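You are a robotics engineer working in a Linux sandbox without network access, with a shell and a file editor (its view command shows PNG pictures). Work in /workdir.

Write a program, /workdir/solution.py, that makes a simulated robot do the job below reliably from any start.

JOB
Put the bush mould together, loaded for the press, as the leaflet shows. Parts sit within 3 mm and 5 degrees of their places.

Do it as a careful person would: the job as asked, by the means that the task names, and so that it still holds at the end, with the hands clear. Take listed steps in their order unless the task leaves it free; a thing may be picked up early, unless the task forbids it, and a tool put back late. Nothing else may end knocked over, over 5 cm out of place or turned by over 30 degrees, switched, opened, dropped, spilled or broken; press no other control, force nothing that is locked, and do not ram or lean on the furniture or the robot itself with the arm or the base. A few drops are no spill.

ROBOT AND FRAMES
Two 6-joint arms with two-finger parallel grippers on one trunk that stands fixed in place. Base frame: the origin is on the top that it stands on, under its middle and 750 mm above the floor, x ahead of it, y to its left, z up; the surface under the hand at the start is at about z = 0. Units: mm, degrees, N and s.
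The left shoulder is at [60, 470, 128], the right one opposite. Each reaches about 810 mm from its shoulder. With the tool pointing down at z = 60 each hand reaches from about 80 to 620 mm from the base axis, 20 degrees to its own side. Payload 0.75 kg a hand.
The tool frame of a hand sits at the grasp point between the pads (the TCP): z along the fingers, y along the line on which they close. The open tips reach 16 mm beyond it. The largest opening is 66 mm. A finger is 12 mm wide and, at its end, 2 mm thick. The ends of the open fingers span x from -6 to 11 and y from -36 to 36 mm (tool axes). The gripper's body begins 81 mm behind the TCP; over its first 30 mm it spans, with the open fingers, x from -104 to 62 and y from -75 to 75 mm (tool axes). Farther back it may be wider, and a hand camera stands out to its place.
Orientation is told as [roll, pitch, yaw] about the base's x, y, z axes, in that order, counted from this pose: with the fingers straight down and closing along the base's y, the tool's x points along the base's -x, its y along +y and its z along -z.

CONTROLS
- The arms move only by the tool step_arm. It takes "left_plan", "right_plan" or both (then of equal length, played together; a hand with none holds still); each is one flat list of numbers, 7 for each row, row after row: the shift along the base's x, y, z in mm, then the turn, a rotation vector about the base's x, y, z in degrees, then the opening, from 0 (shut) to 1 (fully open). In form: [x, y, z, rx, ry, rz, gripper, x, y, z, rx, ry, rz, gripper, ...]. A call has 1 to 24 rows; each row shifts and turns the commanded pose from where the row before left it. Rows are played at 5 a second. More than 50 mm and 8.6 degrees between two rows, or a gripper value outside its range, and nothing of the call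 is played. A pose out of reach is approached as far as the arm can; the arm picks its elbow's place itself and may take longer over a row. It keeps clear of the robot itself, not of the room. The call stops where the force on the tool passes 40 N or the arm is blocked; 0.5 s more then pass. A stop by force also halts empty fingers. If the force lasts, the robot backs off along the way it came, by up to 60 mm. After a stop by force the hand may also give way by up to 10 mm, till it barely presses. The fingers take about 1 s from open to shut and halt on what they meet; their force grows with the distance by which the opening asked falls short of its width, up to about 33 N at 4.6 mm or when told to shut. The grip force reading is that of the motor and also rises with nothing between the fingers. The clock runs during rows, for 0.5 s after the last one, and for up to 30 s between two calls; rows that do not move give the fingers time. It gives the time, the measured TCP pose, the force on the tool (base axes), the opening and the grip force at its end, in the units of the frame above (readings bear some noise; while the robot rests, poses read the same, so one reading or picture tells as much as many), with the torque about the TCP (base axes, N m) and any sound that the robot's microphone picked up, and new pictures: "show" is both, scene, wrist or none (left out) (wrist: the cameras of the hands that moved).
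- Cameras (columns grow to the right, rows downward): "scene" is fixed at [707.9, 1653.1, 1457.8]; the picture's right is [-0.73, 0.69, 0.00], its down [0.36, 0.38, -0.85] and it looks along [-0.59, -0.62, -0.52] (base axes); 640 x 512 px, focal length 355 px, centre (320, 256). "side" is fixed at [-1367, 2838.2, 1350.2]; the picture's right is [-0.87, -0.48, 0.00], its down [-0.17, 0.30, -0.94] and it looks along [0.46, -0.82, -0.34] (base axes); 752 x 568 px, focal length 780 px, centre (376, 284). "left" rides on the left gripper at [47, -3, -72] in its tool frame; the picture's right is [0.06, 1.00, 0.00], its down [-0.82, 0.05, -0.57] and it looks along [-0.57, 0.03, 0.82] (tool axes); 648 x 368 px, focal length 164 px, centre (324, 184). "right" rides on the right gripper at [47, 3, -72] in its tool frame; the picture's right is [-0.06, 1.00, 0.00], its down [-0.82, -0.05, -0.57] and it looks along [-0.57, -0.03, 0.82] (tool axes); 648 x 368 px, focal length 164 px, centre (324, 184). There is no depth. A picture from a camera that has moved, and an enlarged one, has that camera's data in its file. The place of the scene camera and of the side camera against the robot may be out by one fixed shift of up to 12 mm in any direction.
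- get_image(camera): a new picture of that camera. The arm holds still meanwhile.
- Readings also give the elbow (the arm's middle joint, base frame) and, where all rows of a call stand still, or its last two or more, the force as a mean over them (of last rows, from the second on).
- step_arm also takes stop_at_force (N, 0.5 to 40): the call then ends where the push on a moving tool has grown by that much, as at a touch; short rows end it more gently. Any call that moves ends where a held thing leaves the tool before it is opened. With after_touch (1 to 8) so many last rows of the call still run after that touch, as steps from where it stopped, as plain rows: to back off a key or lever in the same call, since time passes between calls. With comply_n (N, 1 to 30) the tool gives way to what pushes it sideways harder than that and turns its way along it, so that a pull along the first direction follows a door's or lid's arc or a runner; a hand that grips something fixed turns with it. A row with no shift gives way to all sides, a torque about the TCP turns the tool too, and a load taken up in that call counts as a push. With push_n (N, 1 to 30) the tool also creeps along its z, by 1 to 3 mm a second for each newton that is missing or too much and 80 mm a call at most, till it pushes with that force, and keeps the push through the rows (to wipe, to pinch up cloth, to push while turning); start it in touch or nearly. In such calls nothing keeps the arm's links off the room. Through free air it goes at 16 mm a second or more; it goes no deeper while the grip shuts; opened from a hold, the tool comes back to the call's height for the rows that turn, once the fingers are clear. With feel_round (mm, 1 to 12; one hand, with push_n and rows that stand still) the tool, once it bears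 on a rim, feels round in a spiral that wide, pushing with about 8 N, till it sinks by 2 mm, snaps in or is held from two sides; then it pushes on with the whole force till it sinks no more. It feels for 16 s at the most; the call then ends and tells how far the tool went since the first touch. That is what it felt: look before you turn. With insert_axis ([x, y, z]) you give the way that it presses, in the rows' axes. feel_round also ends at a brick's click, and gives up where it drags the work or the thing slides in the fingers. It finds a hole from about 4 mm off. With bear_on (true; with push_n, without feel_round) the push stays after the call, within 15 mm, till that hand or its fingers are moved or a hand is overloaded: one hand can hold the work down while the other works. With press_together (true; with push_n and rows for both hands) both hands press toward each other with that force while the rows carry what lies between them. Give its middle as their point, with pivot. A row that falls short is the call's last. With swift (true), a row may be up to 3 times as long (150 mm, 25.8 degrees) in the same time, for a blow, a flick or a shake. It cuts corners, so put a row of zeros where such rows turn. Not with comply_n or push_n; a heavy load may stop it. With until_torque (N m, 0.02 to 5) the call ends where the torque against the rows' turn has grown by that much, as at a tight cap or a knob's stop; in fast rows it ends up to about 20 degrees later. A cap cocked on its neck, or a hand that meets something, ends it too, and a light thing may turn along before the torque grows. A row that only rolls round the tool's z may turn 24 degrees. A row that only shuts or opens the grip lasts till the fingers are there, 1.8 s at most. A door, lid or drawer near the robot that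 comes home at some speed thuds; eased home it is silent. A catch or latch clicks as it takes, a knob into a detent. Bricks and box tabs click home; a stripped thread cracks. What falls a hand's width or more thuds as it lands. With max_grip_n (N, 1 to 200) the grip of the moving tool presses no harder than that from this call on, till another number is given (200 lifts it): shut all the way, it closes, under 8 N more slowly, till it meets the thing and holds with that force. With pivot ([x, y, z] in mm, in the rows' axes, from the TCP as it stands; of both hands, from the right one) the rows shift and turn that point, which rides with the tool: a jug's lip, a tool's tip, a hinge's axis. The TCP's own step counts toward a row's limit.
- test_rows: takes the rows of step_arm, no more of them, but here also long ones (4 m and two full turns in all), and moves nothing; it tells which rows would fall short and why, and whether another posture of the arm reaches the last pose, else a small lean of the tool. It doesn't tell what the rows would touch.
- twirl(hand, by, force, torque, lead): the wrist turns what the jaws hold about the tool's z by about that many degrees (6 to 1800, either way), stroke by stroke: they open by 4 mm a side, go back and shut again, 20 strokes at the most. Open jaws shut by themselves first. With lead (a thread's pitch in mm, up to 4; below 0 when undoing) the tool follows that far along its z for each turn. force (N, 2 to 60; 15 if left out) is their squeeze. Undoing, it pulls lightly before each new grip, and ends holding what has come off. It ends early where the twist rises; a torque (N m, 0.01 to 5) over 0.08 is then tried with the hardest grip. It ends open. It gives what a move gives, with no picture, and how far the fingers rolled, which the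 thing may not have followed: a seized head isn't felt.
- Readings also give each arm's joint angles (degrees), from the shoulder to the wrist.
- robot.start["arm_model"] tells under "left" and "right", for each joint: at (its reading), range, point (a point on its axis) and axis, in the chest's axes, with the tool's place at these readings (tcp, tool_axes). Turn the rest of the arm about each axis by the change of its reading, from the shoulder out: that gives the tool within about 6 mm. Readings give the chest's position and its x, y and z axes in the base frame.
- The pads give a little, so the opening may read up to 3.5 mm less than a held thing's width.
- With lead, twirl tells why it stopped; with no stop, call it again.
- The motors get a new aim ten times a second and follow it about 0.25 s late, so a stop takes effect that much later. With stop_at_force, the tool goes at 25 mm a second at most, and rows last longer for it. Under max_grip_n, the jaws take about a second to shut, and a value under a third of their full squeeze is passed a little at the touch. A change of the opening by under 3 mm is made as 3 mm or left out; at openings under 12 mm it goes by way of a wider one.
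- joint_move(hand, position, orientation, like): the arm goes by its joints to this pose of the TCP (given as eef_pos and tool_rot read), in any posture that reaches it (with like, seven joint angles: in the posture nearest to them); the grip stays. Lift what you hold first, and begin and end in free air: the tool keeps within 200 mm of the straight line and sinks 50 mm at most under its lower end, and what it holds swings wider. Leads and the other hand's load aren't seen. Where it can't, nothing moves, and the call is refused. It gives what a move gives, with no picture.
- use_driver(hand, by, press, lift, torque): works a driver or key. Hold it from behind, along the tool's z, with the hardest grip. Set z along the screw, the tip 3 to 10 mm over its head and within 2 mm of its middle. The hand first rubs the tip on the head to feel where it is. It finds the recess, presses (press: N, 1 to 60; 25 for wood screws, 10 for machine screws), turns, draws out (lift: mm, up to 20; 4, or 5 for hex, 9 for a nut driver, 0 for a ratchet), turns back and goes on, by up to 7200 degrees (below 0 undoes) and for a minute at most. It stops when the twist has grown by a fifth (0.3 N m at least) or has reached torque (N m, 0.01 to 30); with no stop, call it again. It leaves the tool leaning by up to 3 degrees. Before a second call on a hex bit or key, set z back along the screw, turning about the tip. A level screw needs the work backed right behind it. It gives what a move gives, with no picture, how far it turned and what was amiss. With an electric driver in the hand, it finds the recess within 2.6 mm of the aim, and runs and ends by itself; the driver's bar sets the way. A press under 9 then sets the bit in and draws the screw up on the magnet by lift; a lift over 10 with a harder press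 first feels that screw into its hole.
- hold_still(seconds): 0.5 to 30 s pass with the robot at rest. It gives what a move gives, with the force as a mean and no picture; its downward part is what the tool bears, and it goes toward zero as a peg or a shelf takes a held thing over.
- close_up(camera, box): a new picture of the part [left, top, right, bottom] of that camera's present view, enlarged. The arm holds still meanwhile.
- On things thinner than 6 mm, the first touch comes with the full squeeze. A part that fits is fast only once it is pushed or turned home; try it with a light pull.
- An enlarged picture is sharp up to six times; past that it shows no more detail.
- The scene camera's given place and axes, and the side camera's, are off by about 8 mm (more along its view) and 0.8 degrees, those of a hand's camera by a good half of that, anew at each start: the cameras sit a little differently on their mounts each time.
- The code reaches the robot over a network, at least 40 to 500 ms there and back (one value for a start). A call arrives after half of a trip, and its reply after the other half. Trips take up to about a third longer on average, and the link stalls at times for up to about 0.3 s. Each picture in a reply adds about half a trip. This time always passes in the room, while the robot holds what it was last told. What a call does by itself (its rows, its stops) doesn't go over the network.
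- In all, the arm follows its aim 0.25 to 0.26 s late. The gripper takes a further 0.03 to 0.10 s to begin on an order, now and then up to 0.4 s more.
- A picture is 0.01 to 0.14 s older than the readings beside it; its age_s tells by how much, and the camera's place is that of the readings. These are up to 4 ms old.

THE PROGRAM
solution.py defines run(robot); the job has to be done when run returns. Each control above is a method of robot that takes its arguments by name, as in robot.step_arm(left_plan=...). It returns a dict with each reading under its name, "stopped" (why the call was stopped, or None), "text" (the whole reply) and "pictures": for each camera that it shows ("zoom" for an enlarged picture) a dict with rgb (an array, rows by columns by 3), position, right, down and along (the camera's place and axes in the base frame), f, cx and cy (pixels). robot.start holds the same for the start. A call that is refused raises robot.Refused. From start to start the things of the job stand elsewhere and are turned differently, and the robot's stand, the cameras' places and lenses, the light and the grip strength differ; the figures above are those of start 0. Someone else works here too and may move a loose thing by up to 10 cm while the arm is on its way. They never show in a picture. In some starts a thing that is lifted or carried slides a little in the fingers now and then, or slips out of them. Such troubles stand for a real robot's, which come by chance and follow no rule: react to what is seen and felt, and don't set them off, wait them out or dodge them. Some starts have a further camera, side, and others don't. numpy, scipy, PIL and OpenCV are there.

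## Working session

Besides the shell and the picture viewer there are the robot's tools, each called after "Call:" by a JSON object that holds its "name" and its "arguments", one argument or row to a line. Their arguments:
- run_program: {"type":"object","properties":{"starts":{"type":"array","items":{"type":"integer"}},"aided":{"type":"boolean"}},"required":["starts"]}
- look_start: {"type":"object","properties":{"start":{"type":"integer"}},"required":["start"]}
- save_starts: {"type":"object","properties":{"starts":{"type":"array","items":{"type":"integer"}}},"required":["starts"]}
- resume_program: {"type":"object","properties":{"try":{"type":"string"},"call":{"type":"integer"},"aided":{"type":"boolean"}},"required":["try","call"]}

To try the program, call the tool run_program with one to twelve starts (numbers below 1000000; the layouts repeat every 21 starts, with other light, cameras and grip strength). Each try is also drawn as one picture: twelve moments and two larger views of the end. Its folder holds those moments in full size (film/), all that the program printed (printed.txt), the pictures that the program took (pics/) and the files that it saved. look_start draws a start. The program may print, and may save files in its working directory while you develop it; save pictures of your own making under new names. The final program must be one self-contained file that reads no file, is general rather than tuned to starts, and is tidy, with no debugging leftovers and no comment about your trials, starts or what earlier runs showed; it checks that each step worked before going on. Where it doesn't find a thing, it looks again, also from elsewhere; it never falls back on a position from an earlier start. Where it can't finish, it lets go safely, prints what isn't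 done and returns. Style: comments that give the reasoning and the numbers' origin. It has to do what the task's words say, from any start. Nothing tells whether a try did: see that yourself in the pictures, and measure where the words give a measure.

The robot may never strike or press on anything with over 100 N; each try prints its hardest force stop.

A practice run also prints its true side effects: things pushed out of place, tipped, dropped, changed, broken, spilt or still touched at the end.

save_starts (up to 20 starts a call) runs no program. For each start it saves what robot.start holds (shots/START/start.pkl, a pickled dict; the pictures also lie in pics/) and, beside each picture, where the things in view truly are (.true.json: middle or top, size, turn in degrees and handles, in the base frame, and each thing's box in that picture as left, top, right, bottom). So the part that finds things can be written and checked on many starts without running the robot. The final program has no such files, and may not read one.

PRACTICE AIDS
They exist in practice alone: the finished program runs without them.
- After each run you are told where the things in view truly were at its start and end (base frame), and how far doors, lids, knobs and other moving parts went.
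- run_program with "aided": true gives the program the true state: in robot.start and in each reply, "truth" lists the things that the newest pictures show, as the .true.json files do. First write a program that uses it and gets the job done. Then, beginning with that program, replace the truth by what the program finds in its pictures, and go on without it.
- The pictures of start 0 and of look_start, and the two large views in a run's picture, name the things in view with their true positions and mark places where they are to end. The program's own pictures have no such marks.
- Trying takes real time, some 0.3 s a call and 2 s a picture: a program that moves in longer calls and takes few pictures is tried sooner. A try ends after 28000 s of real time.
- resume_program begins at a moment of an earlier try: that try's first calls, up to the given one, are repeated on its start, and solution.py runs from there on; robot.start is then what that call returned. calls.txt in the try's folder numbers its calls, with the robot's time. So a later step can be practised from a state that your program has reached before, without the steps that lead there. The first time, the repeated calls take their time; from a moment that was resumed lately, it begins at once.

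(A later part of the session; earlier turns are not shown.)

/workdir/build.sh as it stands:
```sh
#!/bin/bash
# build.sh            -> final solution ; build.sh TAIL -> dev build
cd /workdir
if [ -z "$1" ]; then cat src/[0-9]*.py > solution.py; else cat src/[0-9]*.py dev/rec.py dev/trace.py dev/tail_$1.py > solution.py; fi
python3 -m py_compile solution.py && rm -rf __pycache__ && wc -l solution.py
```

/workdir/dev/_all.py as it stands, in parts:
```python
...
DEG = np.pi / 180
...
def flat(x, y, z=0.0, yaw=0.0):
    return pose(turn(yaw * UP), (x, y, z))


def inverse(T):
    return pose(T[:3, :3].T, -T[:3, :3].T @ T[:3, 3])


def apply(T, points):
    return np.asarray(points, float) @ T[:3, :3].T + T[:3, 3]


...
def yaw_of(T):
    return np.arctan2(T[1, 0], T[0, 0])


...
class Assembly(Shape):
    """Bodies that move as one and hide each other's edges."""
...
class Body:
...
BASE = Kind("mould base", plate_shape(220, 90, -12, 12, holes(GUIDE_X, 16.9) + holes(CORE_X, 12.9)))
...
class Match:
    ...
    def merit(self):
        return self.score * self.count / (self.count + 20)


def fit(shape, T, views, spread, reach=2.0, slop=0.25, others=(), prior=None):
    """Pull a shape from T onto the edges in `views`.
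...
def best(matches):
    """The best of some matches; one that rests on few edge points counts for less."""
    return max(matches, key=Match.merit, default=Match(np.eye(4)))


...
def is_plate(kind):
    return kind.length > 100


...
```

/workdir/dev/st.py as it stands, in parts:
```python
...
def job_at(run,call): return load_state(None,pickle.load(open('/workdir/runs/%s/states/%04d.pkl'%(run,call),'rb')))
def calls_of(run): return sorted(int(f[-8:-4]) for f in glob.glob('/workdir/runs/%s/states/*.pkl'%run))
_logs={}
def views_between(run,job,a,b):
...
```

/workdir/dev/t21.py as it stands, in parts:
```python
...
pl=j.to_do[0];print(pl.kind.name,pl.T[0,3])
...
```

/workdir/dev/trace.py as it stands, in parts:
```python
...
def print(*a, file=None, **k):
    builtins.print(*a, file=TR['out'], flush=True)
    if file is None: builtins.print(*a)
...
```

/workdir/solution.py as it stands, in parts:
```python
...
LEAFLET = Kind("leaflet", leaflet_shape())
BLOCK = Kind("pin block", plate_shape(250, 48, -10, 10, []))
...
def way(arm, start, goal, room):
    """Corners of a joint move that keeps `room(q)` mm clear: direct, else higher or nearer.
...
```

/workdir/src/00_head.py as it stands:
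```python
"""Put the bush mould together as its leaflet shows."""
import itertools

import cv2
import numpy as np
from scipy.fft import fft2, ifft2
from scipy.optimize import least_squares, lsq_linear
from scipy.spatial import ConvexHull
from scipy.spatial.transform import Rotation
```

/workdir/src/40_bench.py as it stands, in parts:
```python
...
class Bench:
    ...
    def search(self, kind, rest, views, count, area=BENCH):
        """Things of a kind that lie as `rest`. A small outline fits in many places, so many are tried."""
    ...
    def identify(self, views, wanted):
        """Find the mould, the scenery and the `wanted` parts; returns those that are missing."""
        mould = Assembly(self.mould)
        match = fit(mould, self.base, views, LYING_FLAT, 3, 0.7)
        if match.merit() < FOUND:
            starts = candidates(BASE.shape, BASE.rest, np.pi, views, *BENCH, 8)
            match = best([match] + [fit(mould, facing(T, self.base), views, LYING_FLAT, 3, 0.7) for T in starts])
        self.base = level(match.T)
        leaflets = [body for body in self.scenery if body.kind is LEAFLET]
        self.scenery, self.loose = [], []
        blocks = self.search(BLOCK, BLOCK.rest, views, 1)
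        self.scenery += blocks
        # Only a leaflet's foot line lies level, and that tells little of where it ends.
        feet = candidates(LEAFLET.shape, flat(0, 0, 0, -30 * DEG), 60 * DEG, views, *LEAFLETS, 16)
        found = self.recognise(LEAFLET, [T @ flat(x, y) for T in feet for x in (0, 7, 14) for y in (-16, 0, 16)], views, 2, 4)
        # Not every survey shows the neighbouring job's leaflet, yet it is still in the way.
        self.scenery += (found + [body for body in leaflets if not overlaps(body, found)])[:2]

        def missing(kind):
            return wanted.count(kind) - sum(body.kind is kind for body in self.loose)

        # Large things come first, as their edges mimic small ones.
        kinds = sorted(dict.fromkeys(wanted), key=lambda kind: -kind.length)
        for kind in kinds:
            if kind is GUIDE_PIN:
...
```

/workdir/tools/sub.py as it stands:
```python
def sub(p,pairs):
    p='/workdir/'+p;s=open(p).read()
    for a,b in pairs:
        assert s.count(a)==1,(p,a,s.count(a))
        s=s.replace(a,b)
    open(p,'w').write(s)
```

```bash
cd /workdir; cat dev/fin.py; cd dev; python3 fin.py 027 | cut -c1-260; grep -n -i "charge" ../runs/027_start33/trace.txt | cut -c1-220 | head -40
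```

```text
# final offsets of the parts in the base's frame, from the last truth in a dev log
from offline import *
NOM={'guide pin':(GUIDE_X,51),'core pin':(CORE_X,27.5),'inner tube':(CORE_X,36),'outer shell':(CORE_X,36),'cavity plate':((0,),36),'pot plate':((0,),58),'rubber charge':(CHARGE_X,58),'plunger plate':((0,),75)}
for d in sorted(glob.glob('/workdir/runs/%s*/log.pkl'%sys.argv[1])):
    start,log=load(d,False)
    ts=[r['truth'] for n,k,r,t in log if r.get('truth')]
    t=ts[-1];t=t['things'] if isinstance(t,dict) else t
    b=[x for x in t if x['name']=='mould base']
    if not b: print(d,'no base');continue
    B=flat(*b[0]['centre'][:2],0,b[0]['yaw']*DEG);o=[]
    for name in NOM:
        xs,z=NOM[name];e=[]
        for x in t:
            if x['name']==name:
                p=apply(inverse(B),x['centre']);e.append(min((p-(n,0,z) for n in xs),key=norm))
        if name in('cavity plate','pot plate','rubber charge','plunger plate'): o.append(name.split()[name[0]=='r'][:4]+' '+' '.join('(%4.1f,%4.1f)'%tuple(v[:2]) for v in e))
        elif e: o.append('%s %.1f'%(name.split()[name[0] in 'io'][:4],max(map(norm,e))))
    print(d.split('/')[-2],*o)
027_start33 guid 1.4 tube 0.0 shel 1.0 cavi (-1.0, 0.0) pot (-1.0, 1.0) char (-1.5, 0.0) (-2.5, 1.0) plun (-2.0, 1.0)
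027_start34 guid 1.2 core 0.7 tube 0.5 shel 1.5 cavi ( 0.1,-1.0) pot ( 1.1,-0.9) char ( 0.6,-0.5) ( 1.4, 0.6) plun 
027_start35 guid 1.4 core 0.5 tube 0.0 shel 1.0 cavi ( 0.0, 0.0) pot ( 1.0, 0.0) char ( 0.5,-1.0) (-0.5, 0.0) plun 
027_start36 guid 1.0 core 1.1 tube 0.9 shel 0.7 cavi ( 0.1, 1.0) pot ( 0.0, 0.0) char (-0.6, 0.0) (-0.5,-1.0) plun 
027_start37 guid 0.5 core 1.1 tube 1.4 shel 0.9 cavi ( 0.0, 0.0) pot ( 1.0,-0.1) char (-0.3, 0.1) ( 0.4, 0.9) plun 
027_start38 guid 1.9 core 0.7 tube 0.5 shel 1.1 cavi ( 1.0, 0.1) pot ( 1.0, 0.1) char ( 0.4, 0.5) ( 0.6,-0.5) plun 
027_start39 guid 0.1 core 0.8 tube 0.6 shel 1.0 cavi ( 0.0, 0.0) pot ( 1.0,-0.0) char ( 0.5,-0.0) (-0.5, 0.0) plun 
027_start40 guid 0.2 core 0.9 tube 1.0 shel 1.1 cavi ( 0.0,-0.0) pot ( 0.0,-0.0) char (-0.7,-2.0) (-1.4, 0.1) plun 
027_start46 guid 0.5 core 0.6 tube 1.0 shel 1.4 cavi ( 1.0,-0.1) pot ( 0.0, 0.0) char (-0.3, 0.1) (-0.7, 0.0) plun 
027_start49 guid 1.5 core 0.6 tube 0.4 shel 1.2 cavi ( 1.0, 0.0) pot ( 1.0,-1.0) char ( 0.5, 0.0) (-0.4,-1.0) plun 
027_start52 guid 1.2 core 0.6 tube 0.2 shel 1.0 cavi ( 1.0, 0.2) pot ( 1.0, 0.2) char (-0.1, 0.9) (-0.1, 0.0) plun 
027_start61 guid 1.0 core 0.9 tube 1.3 shel 1.3 cavi (-0.1,-1.0) pot (-0.1,-1.0) char ( 0.6,-0.0) (-0.6, 0.0) plun 
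3:[  71  276s] stock: missing [] [291.8  20.8] [('pin block', [448, 25, 10]), ('leaflet', [513, 29, -1]), ('leaflet', [500, 731, 0]), ('cavity plate', [236, -229, 13]), ('pot plate', [326, -263, 10]), ('plunger plate', [
217:[ 354  967s] stock: missing [] [291.5  20.9] [('pin block', [447, 25, 9]), ('leaflet', [512, 29, 2]), ('leaflet', [500, 731, 0]), ('pot plate', [326, -263, 10]), ('plunger plate', [420, -240, 11]), ('rubber charge', 
230:[ 396 1081s] stock: missing [] [291.9  21.4] [('pin block', [447, 25, 11]), ('leaflet', [512, 29, 1]), ('leaflet', [500, 731, 0]), ('pot plate', [326, -263, 11]), ('plunger plate', [419, -240, 11]), ('rubber charge',
319:[ 507 1521s] PLAN rubber charge 28.5 left from [362. 276.] ease 20.8/20.4 lean 0 
329:[ 527 1566s]   SITS rubber charge [ 0.1 -0.  -0.7] deg [ 0.1 -0.9  0.3] mm home 0.63 raised 0.64
331:[ 527 1566s] PLAN rubber charge -28.5 left from [515. 328.] ease 20.1/21.2 lean 0 
345:[ 551 1625s]   SITS rubber charge [0.  0.  0.8] deg [-1.1  0.3 -0. ] mm home 0.82 raised 0.83
```

```bash
cd /workdir; ls runs/027_start33; tail -60 runs/027_start33/trace.txt | cut -c1-200; cat tools/sub.py
```

```text
ann
calls.txt
film
film.png
log.pkl
pics
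printed.txt
solution.py
states
trace.txt
[ 502 1500s]     slide z 66.8 [ 0.1 -0.   0.1] deg [-0.2 -0.   0.5] mm F [-0.7  0.1 -2.4] (4,)
[ 502 1500s]   lower: True [ 0.1 -0.   0.1] deg [-0.6 -0.3  0.5] mm F [-0.7  0.1 -2.4]
[ 507 1521s]   SITS pot plate [-0.9 -0.2 -0.1] deg [ 0.2 -0.1 -0.5] mm home 0.79 raised 0.79
[ 507 1521s]        #40 merits 0.62/363 0.79/385
[ 507 1521s] PLAN rubber charge 28.5 left from [362. 276.] ease 20.8/20.4 lean 0 
[ 510 1528s]   look [-0.   0.   0.1] deg [ 1.  -0.3  0.1] mm #41 merits 0.83/106
[ 512 1531s]     step off 0.41 z 34.4 [ 0.2 -0.   0.1] deg [-0.1 -0.4  0.3] mm F [1.4 0.  2.1] 
[ 513 1532s]     step off 0.91 z 31.5 [ 0.2 -0.   0.1] deg [-0.9 -0.2  0.5] mm F [ 0.7 -0.1  3.4] 
[ 515 1534s]     step off 0.58 z 20.4 [-0.3 -0.2  0.2] deg [ 0.5  0.1 -0. ] mm F [ 0.3 -0.2  2.8] 
[ 516 1536s]   picked: opening 27.5 off [-0.2  0.2 -0.1] deg [-0.3  0.  -1.1] mm
[ 519 1545s]   in hand [ 0.1  0.2 -0.1] deg [0.2 0.  0.1] mm
[ 519 1546s]   aim: base [ 0.  -0.9 -0.1] deg [-0.4 -0.8 -0.6] mm #42 merits 0.70/83 0.68/139 0.72/93 [ 61.  29.  74.   2.  79. -28.]
[ 521 1551s]     step off 0.25 z 89.5 [ 0.1 -0.   0.1] deg [-0.   0.2 -0.4] mm F [ 1.5 -1.3  2.1] 
[ 522 1553s]     step off 0.89 z 87.1 [ 0.1  0.2 -0.2] deg [-0.8 -0.3  0.2] mm F [-0.3 -0.1  2. ] 
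[ 527 1566s]   SITS rubber charge [ 0.1 -0.  -0.7] deg [ 0.1 -0.9  0.3] mm home 0.63 raised 0.64
[ 527 1566s]        #43 merits 0.75/500 0.77/313 0.63/101
[ 527 1566s] PLAN rubber charge -28.5 left from [515. 328.] ease 20.1/21.2 lean 0 
[ 531 1577s]   look [-0.   0.   0.1] deg [-0.5 -0.6  0.8] mm #44 merits 0.83/106
[ 533 1579s]     step off 1.47 z 31.8 [ 0.2  0.2 -0.3] deg [-1.4  0.2 -1.5] mm F [0.6 0.1 2.3] 
[ 534 1581s]     step off 2.15 z 28.0 [ 0.4  0.6 -0.2] deg [-1.9  0.6 -2.3] mm F [-4.1  2.2  1.7] 
[ 535 1581s]     step off 1.49 z 27.6 [ 0.1 -0.3  0.3] deg [ 1.3 -0.5 -2.8] mm F [0.2 0.7 1.9] 
[ 537 1583s]     step off 0.72 z 23.3 [-0.  -0.2 -0. ] deg [ 0.2 -0.7  3.6] mm F [ 0.9 -0.1  2.1] 
[ 538 1584s]     step off 0.79 z 20.2 [ 0.  -0.1 -0.2] deg [ 0.3 -0.7  0.5] mm F [ 0.1 -0.2  2.5] 
[ 539 1585s]   picked: opening 27.5 off [-0.1 -0.2 -0.2] deg [ 0.2  0.  -1.4] mm
[ 542 1595s]   in hand [-0.1  0.1  0.5] deg [ 0.1 -0.  -0.3] mm
[ 542 1595s]   aim: base [-0.  -0.9 -0.1] deg [-0.4 -0.7 -0.5] mm #45 merits 0.67/93 0.65/136 0.67/79 [ 61.  28.  74.   2.  79. -28.]
[ 544 1600s]     step off 0.93 z 90.1 [ 0.1 -0.1  0.1] deg [ 0.8 -0.4  0.5] mm F [ 1.5 -0.6  2.6] 
[ 545 1602s]     step off 1.57 z 85.0 [ 0.3  0.  -0.1] deg [-1.2  0.9 -1.6] mm F [ 1.2 -2.4  2.7] 
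[ 546 1603s]     step off 1.09 z 84.3 [-0.  -0.5 -0.2] deg [ 0.8 -0.4 -2.3] mm F [ 1.3 -2.2  1.1] 
[ 547 1605s]     step off 0.59 z 83.9 [ 0.2 -0.4  0.3] deg [ 0.4  0.1 -2.7] mm F [-2.3  3.  -0.3] 
[ 551 1625s]   SITS rubber charge [0.  0.  0.8] deg [-1.1  0.3 -0. ] mm home 0.82 raised 0.83
[ 551 1625s]        #46 merits 0.63/570 0.76/287 0.82/101
[ 551 1625s] PLAN plunger plate 0.0 right from [ 419. -240.] ease 20.1/19.1 lean 0 
[ 554 1632s]   look [ 0.1 -0.1 -0. ] deg [ 0.9  1.6 -0.8] mm #47 merits 0.79/167
[ 556 1635s]     step off 0.15 z 44.3 [-0.3 -0.1 -0.1] deg [-0.1 -0.1  0.4] mm F [0.6 0.1 2.4] 
[ 557 1636s]     step off 0.19 z 41.5 [-0.3 -0.1 -0.1] deg [-0.2 -0.   0.6] mm F [0.7 0.5 2.6] 
[ 559 1639s]     step off 1.42 z 21.6 [-0.   0.2 -0.1] deg [-0.4  1.3 -0.6] mm F [-1.3 -0.6  1.4] 
[ 560 1640s]   picked: opening 55.8 off [ 0.1  0.1 -0. ] deg [ 1.5 -0.  -1.3] mm
[ 563 1654s]   in hand [ 0.  -0.5  0. ] deg [-0.1 -0.1  4.1] mm
[ 563 1654s]   aim: base [-0.1  0.1 -0.4] deg [ 1.  -0.6 -2.2] mm #48 merits 0.79/159 0.71/547 [ 79.  28.  62.  -3.  89. 165.]
[ 566 1662s]     step off 0.68 z 111.4 [-0.5  0.3 -0.1] deg [-0.4 -0.1 -0. ] mm F [ 0.5  0.2 -2.8] 
[ 567 1667s]     step off 1.03 z 106.7 [-0.4  0.2  0.4] deg [-0.3  0.2 -1.7] mm F [ 0.3  1.9 -0.1] 
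[ 568 1679s]     step off 1.18 z 106.4 [-0.4  0.1  0.4] deg [-0.4  0.4 -2.1] mm F [-1.4 -3.1 -1. ] 
[ 569 1689s]     step off 0.95 z 106.2 [-0.4  0.1  0.1] deg [-0.6  0.6 -2.3] mm F [-0.6 -0.2  0. ] 
[ 570 1701s]     step off 1.95 z 106.1 [-0.8  0.2 -0.3] deg [-1.1 -0.8 -2.4] mm F [-3.2 -7.3 -3.6] 
[ 571 1714s]     step off 0.83 z 106.0 [-0.7 -0.   0.3] deg [-0.3  0.1 -2.5] mm F [-3.2 -5.3 -1.4] 
[ 572 1728s]     step off 1.25 z 105.8 [-0.4 -0.3  0.1] deg [0.2 1.3 2.3] mm F [-0.4  0.8  2.7] (0,)
[ 573 1740s]     step off 1.23 z 104.7 [-1.3 -0.1 -0.5] deg [-0.5  0.2 -1.4] mm F [ -4.5 -10.5  -6.7] 
[ 574 1751s]     step off 0.63 z 104.5 [-1.2 -0.3 -0.3] deg [ 0.1  0.7 -0.5] mm F [-2.4 -4.2 -3.5] 
[ 575 1765s]     step off 0.49 z 99.7 [-1.5 -0.1 -0.2] deg [ 0.1  1.  -2.2] mm F [-3.  -4.8 -1.7] (np.int64(4),)
[ 575 1765s]   enter: True
[ 576 1780s]     slide z 91.3 [-0.6 -0.1 -0. ] deg [-0.1  0.4  1.6] mm F [ 1.9  7.4 -1. ] (0,)
[ 577 1795s]     slide z 90.8 [-0.2 -0.2 -0. ] deg [-0.2  0.2  3.4] mm F [3.3 6.5 0.6] (0,)
[ 578 1812s]     slide z 90.0 [ 0.1 -0.2  0. ] deg [-0.2  0.2  2.6] mm F [-0.6 -1.4 -1.8] (4,)
[ 579 1824s]     slide z 89.0 [-0.  -0.2  0. ] deg [-0.2 -0.1  1.6] mm F [-3.9 -7.5  8.1] (8,)
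[ 579 1824s]   lower: True [-0.  -0.2  0. ] deg [-0.1  0.5  1.6] mm F [-3.9 -7.5  8.1]
[ 584 1847s]   SITS plunger plate [-0.2  0.3 -0.2] deg [0.3 0.9 0.3] mm home 0.85 raised 0.85
[ 584 1847s]        #49 merits 0.56/472 0.85/217
The mould is together and loaded.
[ 587 1853s] end
def sub(p,pairs):
    p='/workdir/'+p;s=open(p).read()
    for a,b in pairs:
        assert s.count(a)==1,(p,a,s.count(a))
        s=s.replace(a,b)
    open(p,'w').write(s)
```

```bash
cd /workdir/dev; cat st.py; cat offline.py; cat trace.py | head -120; ls; du -sh ../runs; df -h /workdir | tail -1
```

```text
# offline access to a run's saved states and views
from offline import *
exec(open('/workdir/dev/trace.py').read()[open('/workdir/dev/trace.py').read().index('KINDS = '):].split('def _save')[0])
def job_at(run,call): return load_state(None,pickle.load(open('/workdir/runs/%s/states/%04d.pkl'%(run,call),'rb')))
def calls_of(run): return sorted(int(f[-8:-4]) for f in glob.glob('/workdir/runs/%s/states/*.pkl'%run))
_logs={}
def views_between(run,job,a,b):
    if run not in _logs: _logs[run]=load(run,False)[1]
    arms={x.name:x for x in job.arms};V=[]
    for i,(n,kw,r,tag) in enumerate(_logs[run][:b]):
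        if 'left_eef_pos' in r:
            for x in job.arms:
                if x.name+'_plan' in kw or kw.get('hand')==x.name: x.read(r)
        elif n in('close_up','get_image') and i+1>=a:
            v=View(arms[kw['camera']],list(unpack(dict(r))['pictures'].values())[0]);v.call=i+1;v.truth=r.get('truth');V.append(v)
    return V
# load the sources as one module for offline work
import glob,pickle,sys,time,os
_src=''.join(open(f).read() for f in sorted(glob.glob('/workdir/src/[0-8]*.py')))
exec(compile(_src,'/workdir/dev/_all.py','exec'))
open('/workdir/dev/_all.py','w').write(_src)
np.set_printoptions(precision=2,suppress=True,linewidth=200)
class FakeRobot:
    def __init__(s,start): s.start=start
def tile(ims,cols):
    ims=list(ims)
    while len(ims)%cols: ims.append(np.zeros_like(ims[0]))
    return np.vstack([np.hstack(ims[i:i+cols]) for i in range(0,len(ims),cols)])
def show(ims,cols=3,name='/tmp/v.png'): cv2.imwrite(name,tile(ims,cols)[...,::-1])
def draw(view,shape,T,others=(),im=None,col=None):
    im=view.rgb.copy() if im is None else im
    P,uv,n=view.samples(shape,T,others)
    if len(P)==0: return im
    off,st=view.edge_peaks(uv,n,3);w=(st*np.exp(-.5*off**2)).max(1)
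    for p,k in zip(uv,w):
        if 0<=p[0]<647 and 0<=p[1]<367: cv2.circle(im,(int(round(p[0])),int(round(p[1]))),1,col or ((0,255,0) if k>.4 else (255,0,0)),-1)
    return im
def label(im,t): cv2.putText(im,t,(4,16),0,.5,(255,0,255),1,cv2.LINE_AA);return im
def unpack(r):
    if r.get('pictures'):
        r['pictures']={k:dict(v,rgb=cv2.imdecode(v['rgb'],1)) for k,v in r['pictures'].items()}
    return r
def load(run,pics=True):
    f=open(sorted(glob.glob(f'/workdir/runs/{run}*/log.pkl'),key=len)[0] if '/' not in run else run,'rb');start=unpack(pickle.load(f));log=[]
    while True:
        try: n,kw,r,tag=pickle.load(f)
        except Exception: break
        log.append((n,kw,unpack(r) if pics else r,tag))
    return start,log
class Replay:
    class Refused(Exception): pass
    def __init__(s,run): s.start,s.log=load(run);s.i=0
    def __getattr__(s,name):
        def call(**kw):
            n,k,r,tag=s.log[s.i]
            if n!=name: raise RuntimeError(f'replay diverged at {s.i}: {name} vs {n}')
            s.i+=1;s.last=r;return r
        return call
def views_of(run,errors=None):
    """all views of a log: list of (index, tag, view); arms calibrated from the untagged pictures"""
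    start,log=load(run);rb=FakeRobot(start);arms={n:Arm(rb,n) for n in('left','right')};V=[]
    for i,(n,kw,r,tag) in enumerate(log):
        if 'left_eef_pos' in r:
            for a in arms.values():
                if a.name+'_plan' in kw or kw.get('hand')==a.name: a.read(r)
        elif n in('close_up','get_image'):
            v=View(arms[kw['camera']],list(r['pictures'].values())[0]);v.truth=r.get('truth');V.append((i,tag,v))
    cache=f'/workdir/dev/cal_{run}.pkl'
    if not os.path.exists(cache):
        B=None;S=[];F=[]
        for i,tag,v in V:
            if tag: break
            v.update()
            if v.f<170: 
                m=best(fit(BASE.shape,T,[v],ROUGH,6) for T in candidates(BASE.shape,BASE.rest,np.pi,[v],*BENCH,4));guess=m.T
                if B is None and m.merit()>.55: B=flat(*m.T[:2,3],12,yaw_of(m.T))
                continue
            if v.free.mean()<.75 and abs(v.centre[0]-324)<30 and v.centre[1]>100 and v.centre[1]<270:
                sh=fingertips_shape(v.opening)
                m=best(fit(sh,v.tool@pose(p=d),[v],np.r_[[0.5*DEG]*3,5,5,5],3,.2,None,v.tool) for d in itertools.product((-4,0,4),(-4,0,4),(-4,4)))
                if m.score>.72: F.append(sighting(v,m));continue
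            m=best(fit(BASE.shape,T,[v],ROUGH,k) for T in candidates(BASE.shape,BASE.rest,np.pi,[v],B[:2,3]-30,B[:2,3]+30,2)+[B] for k in(2,5))
            if m.merit()>.6:
                m.T=m.T if m.T[:3,0]@B[:3,0]>0 else m.T@flat(0,0,0,np.pi)
                S.append(sighting(v,m));B=calibrate(list(arms.values()),S,F,B)
        B=calibrate(list(arms.values()),S,F,B);print(run,len(S),len(F))
        pickle.dump((B,[a.errors for a in arms.values()]),open(cache,'wb'))
    B,E=pickle.load(open(cache,'rb'))
    for a,e in zip(arms.values(),E): a.set_errors(e)
    for _,_,v in V: v.update()
    return start,log,arms,B,V
# tracing: wraps Job methods, prints what they measured, saves annotated pictures
import builtins, sys
def print(*a, file=None, **k):
    builtins.print(*a, file=TR['out'], flush=True)
    if file is None: builtins.print(*a)
TR = dict(out=open('trace.txt', 'w'), n=0, dir='ann', t0=time.time(), robot=None, fits=[])
def _say(*a): print('[%4d %4.0fs]' % (len(TR['robot'].log) if hasattr(TR['robot'], 'f') else TR['robot'].i, time.time() - TR['t0']), *a, flush=True, file=TR['out'])
def _fmt(g): return '%s deg %s mm' % ((g[:3] / DEG).round(1), g[3:].round(1))
_fit = fit
def fit(shape, T, views, spread, reach=2.0, slop=0.25, others=(), prior=None):
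    m = _fit(shape, T, views, spread, reach, slop, others, prior)
    if len(views) == 1: TR['fits'].append((shape, m, views[0], others, reach))
    return m
def _flush(name):
    fits, TR['fits'] = TR['fits'], []
    views = list(dict.fromkeys(f[2] for f in fits)); out = []
    for v in views:
        im = v.rgb.copy()
        for shape in dict.fromkeys(f[0] for f in fits if f[2] is v):
            _, m, _, others, _ = max((f for f in fits if f[0] is shape and f[2] is v), key=lambda f: f[1].merit())
            out.append('%.2f/%d' % (m.merit(), m.count))
            P, uv, n = v.samples(shape, m.T, others)
            if len(P):
                off, st = v.edge_peaks(uv, n, 4); w = (st * np.exp(-.5 * (off / max(1, .25 * v.scale(m.T[:3, 3]))) ** 2)).max(1)
                for p, k in zip(uv, w): cv2.circle(im, (int(round(p[0])), int(round(p[1]))), 1, (0, 255, 0) if k > .4 else (255, 0, 0), -1)
        im = im[::-1, ::-1].copy(); cv2.putText(im, '%03d %s' % (TR['n'], name), (4, 16), 0, .5, (255, 0, 255), 1, cv2.LINE_AA)
        os.makedirs(TR['dir'], exist_ok=True); cv2.imwrite('%s/%03d_%s.jpg' % (TR['dir'], TR['n'], name.replace(' ', '_')), im[..., ::-1], [1, 92]); TR['n'] += 1
    return '#%d merits %s' % (TR['n'] - 1, ' '.join(out))
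def _wrap(cls, name, after=None, before=None):
    f = getattr(cls, name)
    def g(self, *a, **k):
        ctx = before(self, *a) if before else None
        try: r = f(self, *a, **k)
        except Trouble as e:
            _say('  !', name, e, _flush(name + ' FAIL') if TR['fits'] else ''); raise
        if after: after(self, r, ctx, *a)
        return r
    setattr(cls, name, g)
def _cal(s, r, c): TR['fits'] = []; _say('calibrated', s.base[:2, 3].round(1), round(yaw_of(s.base) / DEG, 1), [(a.errors / np.r_[[DEG]*9, 1, 1, 1, [DEG]*3, 1, 1, 1]).round(1).tolist() for a in s.arms])
_wrap(Bench, 'calibrate', _cal)
def _id(s, r, c, *a): TR['fits'] = []; _say('stock: missing', [k.name for k in r], s.base[:2, 3].round(1), [(b.kind.name, b.T[:3, 3].round().astype(int).tolist()) + (('lying',) if tilt_of(b.T) > .5 else ()) for b in s.scenery + s.loose])
_wrap(Bench, 'identify', _id)
_wrap(Job, 'plan', lambda s, p, c, pl: _say('PLAN', pl.kind.name, pl.T[0, 3], p.arm.name, 'from', p.body.T[:2, 3].round(), 'ease %.1f/%.1f lean %d' % (p.ease, p.then.ease, round(p.lean / DEG)), '' if hasattr(p.then, 'seat') else 'RELAY'))
_wrap(Job, 'look_at', lambda s, r, c, arm, b: _say('  look', _fmt(gap(b.T, c)), _flush('look ' + b.kind.name)), lambda s, arm, b: b.T)
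_wrap(Job, 'pick', lambda s, r, c, p: _say('  picked: opening %.1f' % p.arm.opening, 'off', _fmt(gap(p.arm.held.T, grasp(p.body, p.yaw, p.lean)[1].T))))
_wrap(Job, 'look_in_hand', lambda s, r, c, arm, *a: _say('  in hand', _fmt(gap(arm.held.T, c))), lambda s, arm, *a: arm.held.T)
_wrap(Job, 'aim', lambda s, r, c, arm, pl: _say('  aim: base', _fmt(gap(r[1], s.base)), _flush('aim ' + pl.kind.name), (arm.q / DEG).round()))
_wrap(Arm, 'approach', lambda s, r, c, T, *a: None)
_wrap(Arm, 'step', lambda s, r, c, T, P, *a: _say('    step off %.2f z %.1f' % (s.off_line(T, P), s.tool()[2, 3]), _fmt(gap(s.tool(), T)), 'F', s.force, a[1:] or ''))
_wrap(Arm, 'slide', lambda s, r, c, T, *a: _say('    slide z %.1f' % s.tool()[2, 3], _fmt(gap(s.tool(), T)), 'F', s.force, a[2:]) if len(a) > 2 else None)
_wrap(Job, 'lower', lambda s, r, c, arm, T: _say('  lower:', r, _fmt(gap(arm.tool(), T)), 'F', arm.force))
def _meas(s, m, c, arm, pl):
    ms = [f[1] for f in TR['fits'] if f[0] is pl.kind.shape]
    _say('  SITS', pl.kind.name, _fmt(gap(m.T, pl.body.T)), 'home %.2f raised %.2f' % (ms[0].merit(), best(ms[1:]).merit()))
    TR['fits'] = [f for f in TR['fits'] if f[0] is not pl.kind.shape] + [(pl.kind.shape, Match(TR['base'] @ m.T, m.score, m.count)) + f[2:] for f in TR['fits'] if f[1] is m]
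    _say('      ', _flush('verify ' + pl.kind.name))
_wrap(Job, 'measure', _meas)
_wrap(Job, 'verify')
_wrap(Job, 'look_at_mould', lambda s, r, *a: TR.update(base=r))
_wrap(Job, 'enter', lambda s, r, c, arm, T, *a: _say('  enter:', r))
_wrap(Job, 'stand', lambda s, r, c, *a: _say('  stood', _flush('stand')))
_wrap(Bench, 'travel', lambda s, r, c, arm, T: _say('    travel off', _fmt(gap(arm.tool(), T))) if norm(gap(arm.tool(), T)[3:]) > 6 else None)

KINDS = {k.name: k for k in list(globals().values()) if isinstance(k, Kind)}
def _pack(b): return None if b is None else (b.kind.name, b.T)
def _unpack(b): return None if b is None else Body(KINDS[b[0]], b[1])
def dump_state(s):
    arms = [{k: _pack(v) if k == 'held' else v for k, v in a.__dict__.items() if k != 'robot'} for a in s.arms]
    return dict(arms=arms, base=s.base, floor=s.floor, surveys=s.surveys, stock_known=s.stock_known, left=len(s.to_do), placed=s.to_do[0].body is not None,
                active=s.active and s.active.name, **{k: [_pack(b) for b in getattr(s, k)] for k in ('own', 'mould', 'scenery', 'loose')})
def load_state(robot, d):
    s = Job.__new__(Job); s.robot = robot; s.arms = []; s.tried = []; s.misses = []; s.enough = FOUND
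    for a in d['arms']:
        arm = Arm.__new__(Arm); arm.__dict__.update(a, robot=robot, held=_unpack(a['held'])); s.arms.append(arm)
    for k in ('base', 'floor', 'surveys', 'stock_known'): setattr(s, k, d[k])
    for k in ('own', 'mould', 'scenery', 'loose'): setattr(s, k, [_unpack(b) for b in d[k]])
    s.to_do = leaflet_places()[-d['left']:]; s.active = next((a for a in s.arms if a.name == d['active']), None)
    if d['placed']: s.to_do[0].body = s.mould[-1]
    return s
def _save(s, pl):
    if hasattr(TR['robot'], 'f'):
        os.makedirs('states', exist_ok=True); pickle.dump(dump_state(s), open('states/%04d.pkl' % len(TR['robot'].log), 'wb'))
_wrap(Job, 'fill', None, _save)
_all.py
an1.py
an10.py
an11.py
an12.py
an13.py
an14.py
an15.py
an16.py
an17.py
an18.py
an19.py
an2.py
an20.py
an21.py
an22.py
an23.py
an24.py
an25.py
an26.py
an27.py
an28.py
an29.py
an3.py
an30.py
an31.py
an4.py
an5.py
an6.py
an7.py
an8.py
an9.py
cal_008_start0.pkl
cal_008_start2.pkl
cal_010_start12.pkl
cal_010_start5.pkl
cal_010_start7.pkl
cal_016_start0.pkl
calls.py
exp_head.py
fin.py
fit0.py
lag.py
lib0.py
offline.py
rec.py
replay.py
show.py
st.py
stock_008_start0.pkl
stock_008_start2.pkl
stock_010_start12.pkl
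stock_010_start5.pkl
stock_010_start7.pkl
t1.py
t2.py
t20.py
t21.py
t22.py
t23.py
t24.py
t25.py
t26.py
t27.py
t28.py
t3.py
t4.py
t4b.py
t4c.py
t4d.py
t5.py
t6.py
t7.py
tail_collect.py
tail_drag.py
tail_guard.py
tail_job.py
tail_leaf.py
tail_move.py
tail_noise.py
tail_noise2.py
tail_resume.py
trace.py
5.0G	../runs
/dev/vda        252G  6.6G   75G   9% /
```

```bash
cd /workdir/dev; cat > t30.py <<'E'
from st import *
for run in sorted(os.path.basename(d) for d in glob.glob('/workdir/runs/02[357]_*')):
    try:
        c=calls_of(run)[-1];job=job_at(run,c)
        if len(job.to_do)!=1: print(run,'unfinished');continue
        V=views_between(run,job,c,10**6)
    except Exception as e: print(run,e);continue
    v=V[-1];pl=job.to_do[0]
    members=job.mould+([] if pl.body else [Body(pl.kind,pl.T)])
    whole=best(fit(Assembly(members[:-1]),job.base,[v],np.r_[0.3*DEG,0.3*DEG,2*DEG,5,5,1.5],r,0.4,[Body(pl.kind,job.base@pl.T)]) for r in (1.5,4)).T
    B=[Body(b.kind,whole@b.T) for b in members]
    m=fit(BASE.shape,whole,[v],np.r_[[0.3*DEG]*3,2,2,1],1.5,0.25,B[1:])
    o=['whole',apply(inverse(m.T),whole[:3,3]).round(1),'%.2f/%d'%(m.merit(),m.count)]
    for b,loc in zip(B,members):
        if is_plate(b.kind) and b.kind is not BASE:
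            k=fit(b.shape,b.T,[v],np.r_[[0.3*DEG]*3,2,2,0.4],1.5,0.25,[x for x in B if x is not b])
            o+=[b.kind.name[:4],(apply(inverse(m.T),k.T[:3,3])-loc.T[:3,3]).round(1),'%.2f'%k.merit()]
    t=v.truth;t=t['things'] if isinstance(t,dict) else t
    tb=[x for x in t if x['name']=='mould base']
    if tb:
        for x in t:
            if x['name'] in('plunger plate','pot plate'): o+=['T'+x['name'][:4],apply(inverse(flat(*tb[0]['centre'][:2],0,yaw_of(job.base))),x['centre'])[:2].round(1)]
    print(run,*o,flush=True)
    _logs.clear()
E
time python3 t30.py
```

```text
023_start0 whole [ 0.4 -0.3 -0.5] 0.70/134 cavi [-0.3 -0.6 -0.5] 0.66 pot  [ 0.5 -0.4 -0.2] 0.56 plun [ 0.4  0.  -0.5] 0.83 Tpot  [ 0.8 -1.2] Tplun [ 0.8 -1.2]Traceback (most recent call last):
  File "/workdir/dev/t30.py", line 24, in <module>
    _logs.clear()
    ^^^^^
NameError: name '_logs' is not defined

real	0m1.467s
user	0m1.522s
sys	0m0.116s
```

```bash
cd /workdir/dev; sed -i 's/^    _logs.clear()/    sys.modules["st"]._logs.clear()/' t30.py; time python3 t30.py | sed 's/  */ /g'
```

```text
023_start0 whole [ 0.4 -0.3 -0.5] 0.70/134 cavi [-0.3 -0.6 -0.5] 0.66 pot [ 0.5 -0.4 -0.2] 0.56 plun [ 0.4 0. -0.5] 0.83 Tpot [ 0.8 -1.2] Tplun [ 0.8 -1.2]
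023_start10 whole [ 0.5 -0. 0.2] 0.56/131 cavi [0.1 0.2 0.1] 0.57 pot [0.5 0.3 0.2] 0.61 plun [0.2 0.1 0. ] 0.84 Tpot [1. 0.2]
023_start11 whole [ 0.2 0. -0.2] 0.59/133 cavi [ 0.6 2.5 -0.1] 0.34 pot [0.3 0.2 0. ] 0.60 plun [ 0.3 0.4 -0.3] 0.82 Tpot [ 0.1 -1. ]
023_start13 whole [ 0.3 -0.1 -0.1] 0.63/134 cavi [-0.6 0. -0.2] 0.61 pot [ 0.4 -0. 0. ] 0.64 plun [ 0.5 -0.1 -0.3] 0.85 Tpot [ 1. -0.9] Tplun [ 2. -0.9]
023_start15 whole [-0. -0.1 -0.2] 0.68/135 cavi [-0.5 0. -0.3] 0.55 pot [0.1 0.1 0. ] 0.57 plun [ 0.1 0.3 -0.6] 0.85 Tpot [0. 0.]
023_start16 whole [ 0.3 -0.1 -0. ] 0.62/133 cavi [-0.5 0.2 -0.2] 0.57 pot [0.4 0. 0.2] 0.66 plun [ 0.5 0.2 -0.2] 0.84 Tpot [ 1. -0.1]
023_start17 whole [-0. -0.1 -0.2] 0.60/135 cavi [ 0.2 2.2 -0.2] 0.35 pot [ 0.1 -0.2 -0. ] 0.67 plun [-0.3 -0. -0.7] 0.82 Tpot [ 0.1 -1. ]
023_start18 whole [-0.6 0. -0.2] 0.59/136 cavi [-1.1 0.4 -0.4] 0.53 pot [-0.9 0.3 -0. ] 0.64 plun [-0.7 1. -0.4] 0.84 Tpot [-1. 0.]
023_start19 whole [ 0.5 -0.2 0.1] 0.58/131 cavi [-0.1 -0. -0. ] 0.56 pot [ 0.6 -0.2 0.3] 0.59 plun [ 0.8 0.1 -0.2] 0.85 Tpot [ 0.9 -1.1]
023_start4 unfinished
023_start6 whole [ 0.2 -0.2 0.3] 0.58/135 cavi [-0.2 -0.4 0.1] 0.57 pot [0.3 0. 0.4] 0.51 plun [ 0.5 0.5 -0.1] 0.84 Tpot [0. 0.]
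023_start9 whole [ 0.7 -0.3 -0.2] 0.63/132 cavi [ 0.6 -0.4 -0.2] 0.65 pot [0.8 0.3 0. ] 0.53 plun [ 0.7 0.7 -0.3] 0.86 Tpot [ 1. -0.1]
025_start21 whole [-0.6 0.1 -0.2] 0.58/136 cavi [-0.7 0.4 -0.3] 0.58 pot [-0.9 0.4 -0. ] 0.66 plun [-0.6 -0.1 -0.2] 0.84 Tpot [-1. 0.2] Tplun [-0.2 -1. ]
025_start22 whole [ 0.5 -0.1 -0. ] 0.58/131 cavi [ 0. 0. -0.1] 0.50 pot [0.5 0.1 0.2] 0.59 plun [ 0.6 -0.2 0.1] 0.84 Tpot [1. 0.]
025_start23 whole [ 0.1 -0. -0.1] 0.55/133 cavi [-0.5 0.2 -0.3] 0.47 pot [0.2 0.2 0. ] 0.53 plun [ 0.2 -0.1 0. ] 0.81 Tpot [ 0. -0.]
025_start24 whole [ 0.1 -0.1 -0.3] 0.62/133 cavi [-0.5 -0.2 -0.4] 0.50 pot [ 0.2 -0. -0.1] 0.47 plun [ 0.3 0.5 -0.6] 0.85 Tpot [ 1. -0.2]
025_start25 whole [ 0.6 -0.2 -0.4] 0.66/131 cavi [-0.2 -0.2 -0.5] 0.57 pot [ 0.7 -0.1 -0.2] 0.59 plun [ 0.7 -0.3 -0.3] 0.85 Tpot [ 1. -0.1]
025_start26 whole [ 0.3 -0.2 -0.1] 0.64/135 cavi [-0.4 -0.1 -0.2] 0.61 pot [ 0.4 -0. 0.1] 0.60 plun [ 0.5 0.1 -0.3] 0.86 Tpot [ 1. -0.2]
025_start27 whole [ 0. -0.2 -0.4] 0.64/136 cavi [ 0. 0.6 -0.5] 0.35 pot [ 0.2 -0.3 -0.2] 0.51 plun [-0.4 0.7 -0.6] 0.80 Tpot [ 0.1 -1. ]
025_start28 whole [ 1.7 -0.4 0.4] 0.54/132 cavi [-0.2 -0.4 0.2] 0.50 pot [ 1.1 -0.6 0.5] 0.49 plun [ 1.4 -0.2 -0.2] 0.83 Tpot [ 2. -0.9]
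025_start29 whole [-1.3 0. -0.3] 0.62/138 cavi [-1.1 -0.2 -0.4] 0.58 pot [-1.1 0.5 -0.1] 0.59 plun [-1.6 0.3 -0.3] 0.85 Tpot [-2. 0.]
025_start30 whole [ 1.1 -0.2 0.2] 0.62/129 cavi [0.6 2.4 0.2] 0.38 pot [ 0.9 -0. 0.3] 0.67 plun [ 0.8 -0.1 -0.2] 0.85 Tpot [ 2. -0.3]
025_start31 unfinished
025_start32 whole [ 0.3 -0.1 -0. ] 0.60/131 cavi [-0.1 -0.1 -0.1] 0.61 pot [0.3 0.4 0. ] 0.55 plun [ 0.6 0. -0.2] 0.85 Tpot [1. 0.1]
027_start33 whole [ 1.1 -0.4 1. ] 0.58/137 cavi [ 2.2 -0.2 1. ] 0.58 pot [2.1 0.6 1.3] 0.54 plun [1.6 1.2 1. ] 0.85 Tpot [-1. 1.] Tplun [-2. 1.]
027_start34 whole [ 1. -0.2 -0.5] 0.68/130 cavi [ 0. -0.1 -0.5] 0.40 pot [ 0.9 -0.3 -0.2] 0.53 plun [ 1.1 -0.2 -0.6] 0.79 Tpot [ 1. -0.9]
027_start35 whole [ 0.4 -0.2 0.1] 0.59/134 cavi [-0.4 -0.1 -0.1] 0.52 pot [ 0.6 -0.1 0.3] 0.51 plun [ 0.8 0.4 -0.3] 0.82 Tpot [ 1. -0.]
027_start36 whole [ 0.1 -0.1 -0.2] 0.59/136 cavi [-0.6 -0.1 -0.2] 0.50 pot [0.2 0. 0. ] 0.62 plun [-0.2 0.7 -0.4] 0.85 Tpot [0. 0.]
027_start37 whole [ 0.2 -0.2 -0.1] 0.63/135 cavi [-0.6 -0.2 -0.3] 0.59 pot [ 0.3 -0.2 0.1] 0.58 plun [ 0.2 0.1 -0.4] 0.84 Tpot [ 1. -0.1]
027_start38 whole [ 0.4 -0.1 0.1] 0.53/136 cavi [-0.4 0.2 -0.1] 0.52 pot [0.6 0. 0.2] 0.65 plun [ 0.8 0. -0. ] 0.84 Tpot [1. 0.1]
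027_start39 whole [ 0.1 -0. -0.1] 0.57/133 cavi [ 0.3 2.5 -0.1] 0.42 pot [0.5 0.1 0.1] 0.65 plun [-0.1 0.3 -0.1] 0.84 Tpot [ 1. -0.]
027_start40 whole [ 0.1 -0. 0. ] 0.59/134 cavi [-0.6 0.4 -0.2] 0.49 pot [0.2 0.2 0.2] 0.59 plun [ 0.1 0.6 -0.2] 0.87 Tpot [0. 0.]
027_start46 whole [ 0.1 -0.1 -0.2] 0.63/133 cavi [-0.1 -0. -0.3] 0.55 pot [ 0. 0. -0.] 0.59 plun [ 0.4 -0. -0.5] 0.86 Tpot [-0. -0.]
027_start49 whole [ 0.8 -0.4 -0.1] 0.59/130 cavi [-0.1 -0.3 -0.2] 0.62 pot [ 0.8 -0.3 0.1] 0.63 plun [ 1.1 -0.5 -0.2] 0.84 Tpot [ 1. -1.]
027_start52 whole [ 0.4 -0.1 -0. ] 0.47/133 cavi [-0.1 0.2 -0.2] 0.56 pot [ 0.5 0.2 -0. ] 0.59 plun [ 0.5 0.7 -0.1] 0.82 Tpot [1. 0.2]
027_start61 whole [ 0.2 -0.3 -0.2] 0.66/135 cavi [-0.3 -0.4 -0.3] 0.57 pot [ 0.3 -0.3 -0.1] 0.50 plun [ 0.7 0.7 -0.6] 0.85 Tpot [-0.1 -1. ]
real	0m27.313s
user	0m26.492s
sys	0m0.753s
```

```bash
cd /workdir/tools; python3 - <<'E'
from sub import sub
sub('src/40_bench.py',[
("""        leaflets = [body for body in self.scenery if body.kind is LEAFLET]
        self.scenery, self.loose = [], []
        blocks = self.search(BLOCK, BLOCK.rest, views, 1)
""","""        # Not every survey shows all the scenery (least of all the next job's leaflet), yet it is still there.
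        blocks, leaflets = ([body for body in self.scenery if body.kind is kind] for kind in (BLOCK, LEAFLET))
        self.scenery, self.loose = [], []
        blocks = self.search(BLOCK, BLOCK.rest, views, 1) or blocks
"""),
("""        # Not every survey shows the neighbouring job's leaflet, yet it is still in the way.
""",""),
])
sub('src/00_head.py',[
('"""Put the bush mould together as its leaflet shows."""',
'''"""Put the bush mould together as its leaflet shows.

The parts have under a millimetre of play, while the arms' readings are off by several. So the
hands' cameras first calibrate the arms on the mould base, then survey the bench. Each part is
measured before it is gripped, seen in one picture with the mould before it goes in, lowered
gently, and measured again where it sits. Whatever fails is tried again from what is then seen.
"""'''),
])
E
cd /workdir; ./build.sh; python3 -m pyflakes solution.py 2>&1 | head; grep -n -i -E "start [0-9]|trial|earlier|debug|truth|TODO|open\(" solution.py; awk 'length>130' solution.py | wc -l; head -22 solution.py
```

```text
1805 solution.py
python3.13: No module named pyflakes
1294:def room_to_open(held):
1376:            height = max(0.0, rim + 0.8 - lowest(finger_solids(tool, room_to_open(held))))
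1378:                ease = self.ease(arm, shifted(tool, height * UP), room_to_open(held), place.entry + HOVER + 8 - height, bodies)
1392:                ease = min(self.ease(arm, tool, room_to_open(held), 50, bodies) for tool in tools)
1416:                    ease = self.ease(arm, tool, room_to_open(held), kind.bite + 45, others)
1468:        arm.grip = room_to_open(plan.held)
1493:            arm.held, arm.grip = None, min(MAX_OPENING, max(arm.opening + 6, room_to_open(held)))
1615:        arm.set_grip(span(held) + 2.2 if in_pot else room_to_open(held), rest=2)
1742:            if self.ease(arm, tool, room_to_open(arm.held), 50, self.bodies()) > 0:
1
"""Put the bush mould together as its leaflet shows.

The parts have under a millimetre of play, while the arms' readings are off by several. So the
hands' cameras first calibrate the arms on the mould base, then survey the bench. Each part is
measured before it is gripped, seen in one picture with the mould before it goes in, lowered
gently, and measured again where it sits. Whatever fails is tried again from what is then seen.
"""
import itertools

import cv2
import numpy as np
from scipy.fft import fft2, ifft2
from scipy.optimize import least_squares, lsq_linear
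from scipy.spatial import ConvexHull
from scipy.spatial.transform import Rotation

# ---------------------------------------------------------------- poses (4 x 4, mm, radians)

DEG = np.pi / 180
UP = np.array([0.0, 0.0, 1.0])
FINGERS_DOWN = np.diag([-1.0, 1.0, -1.0])
```

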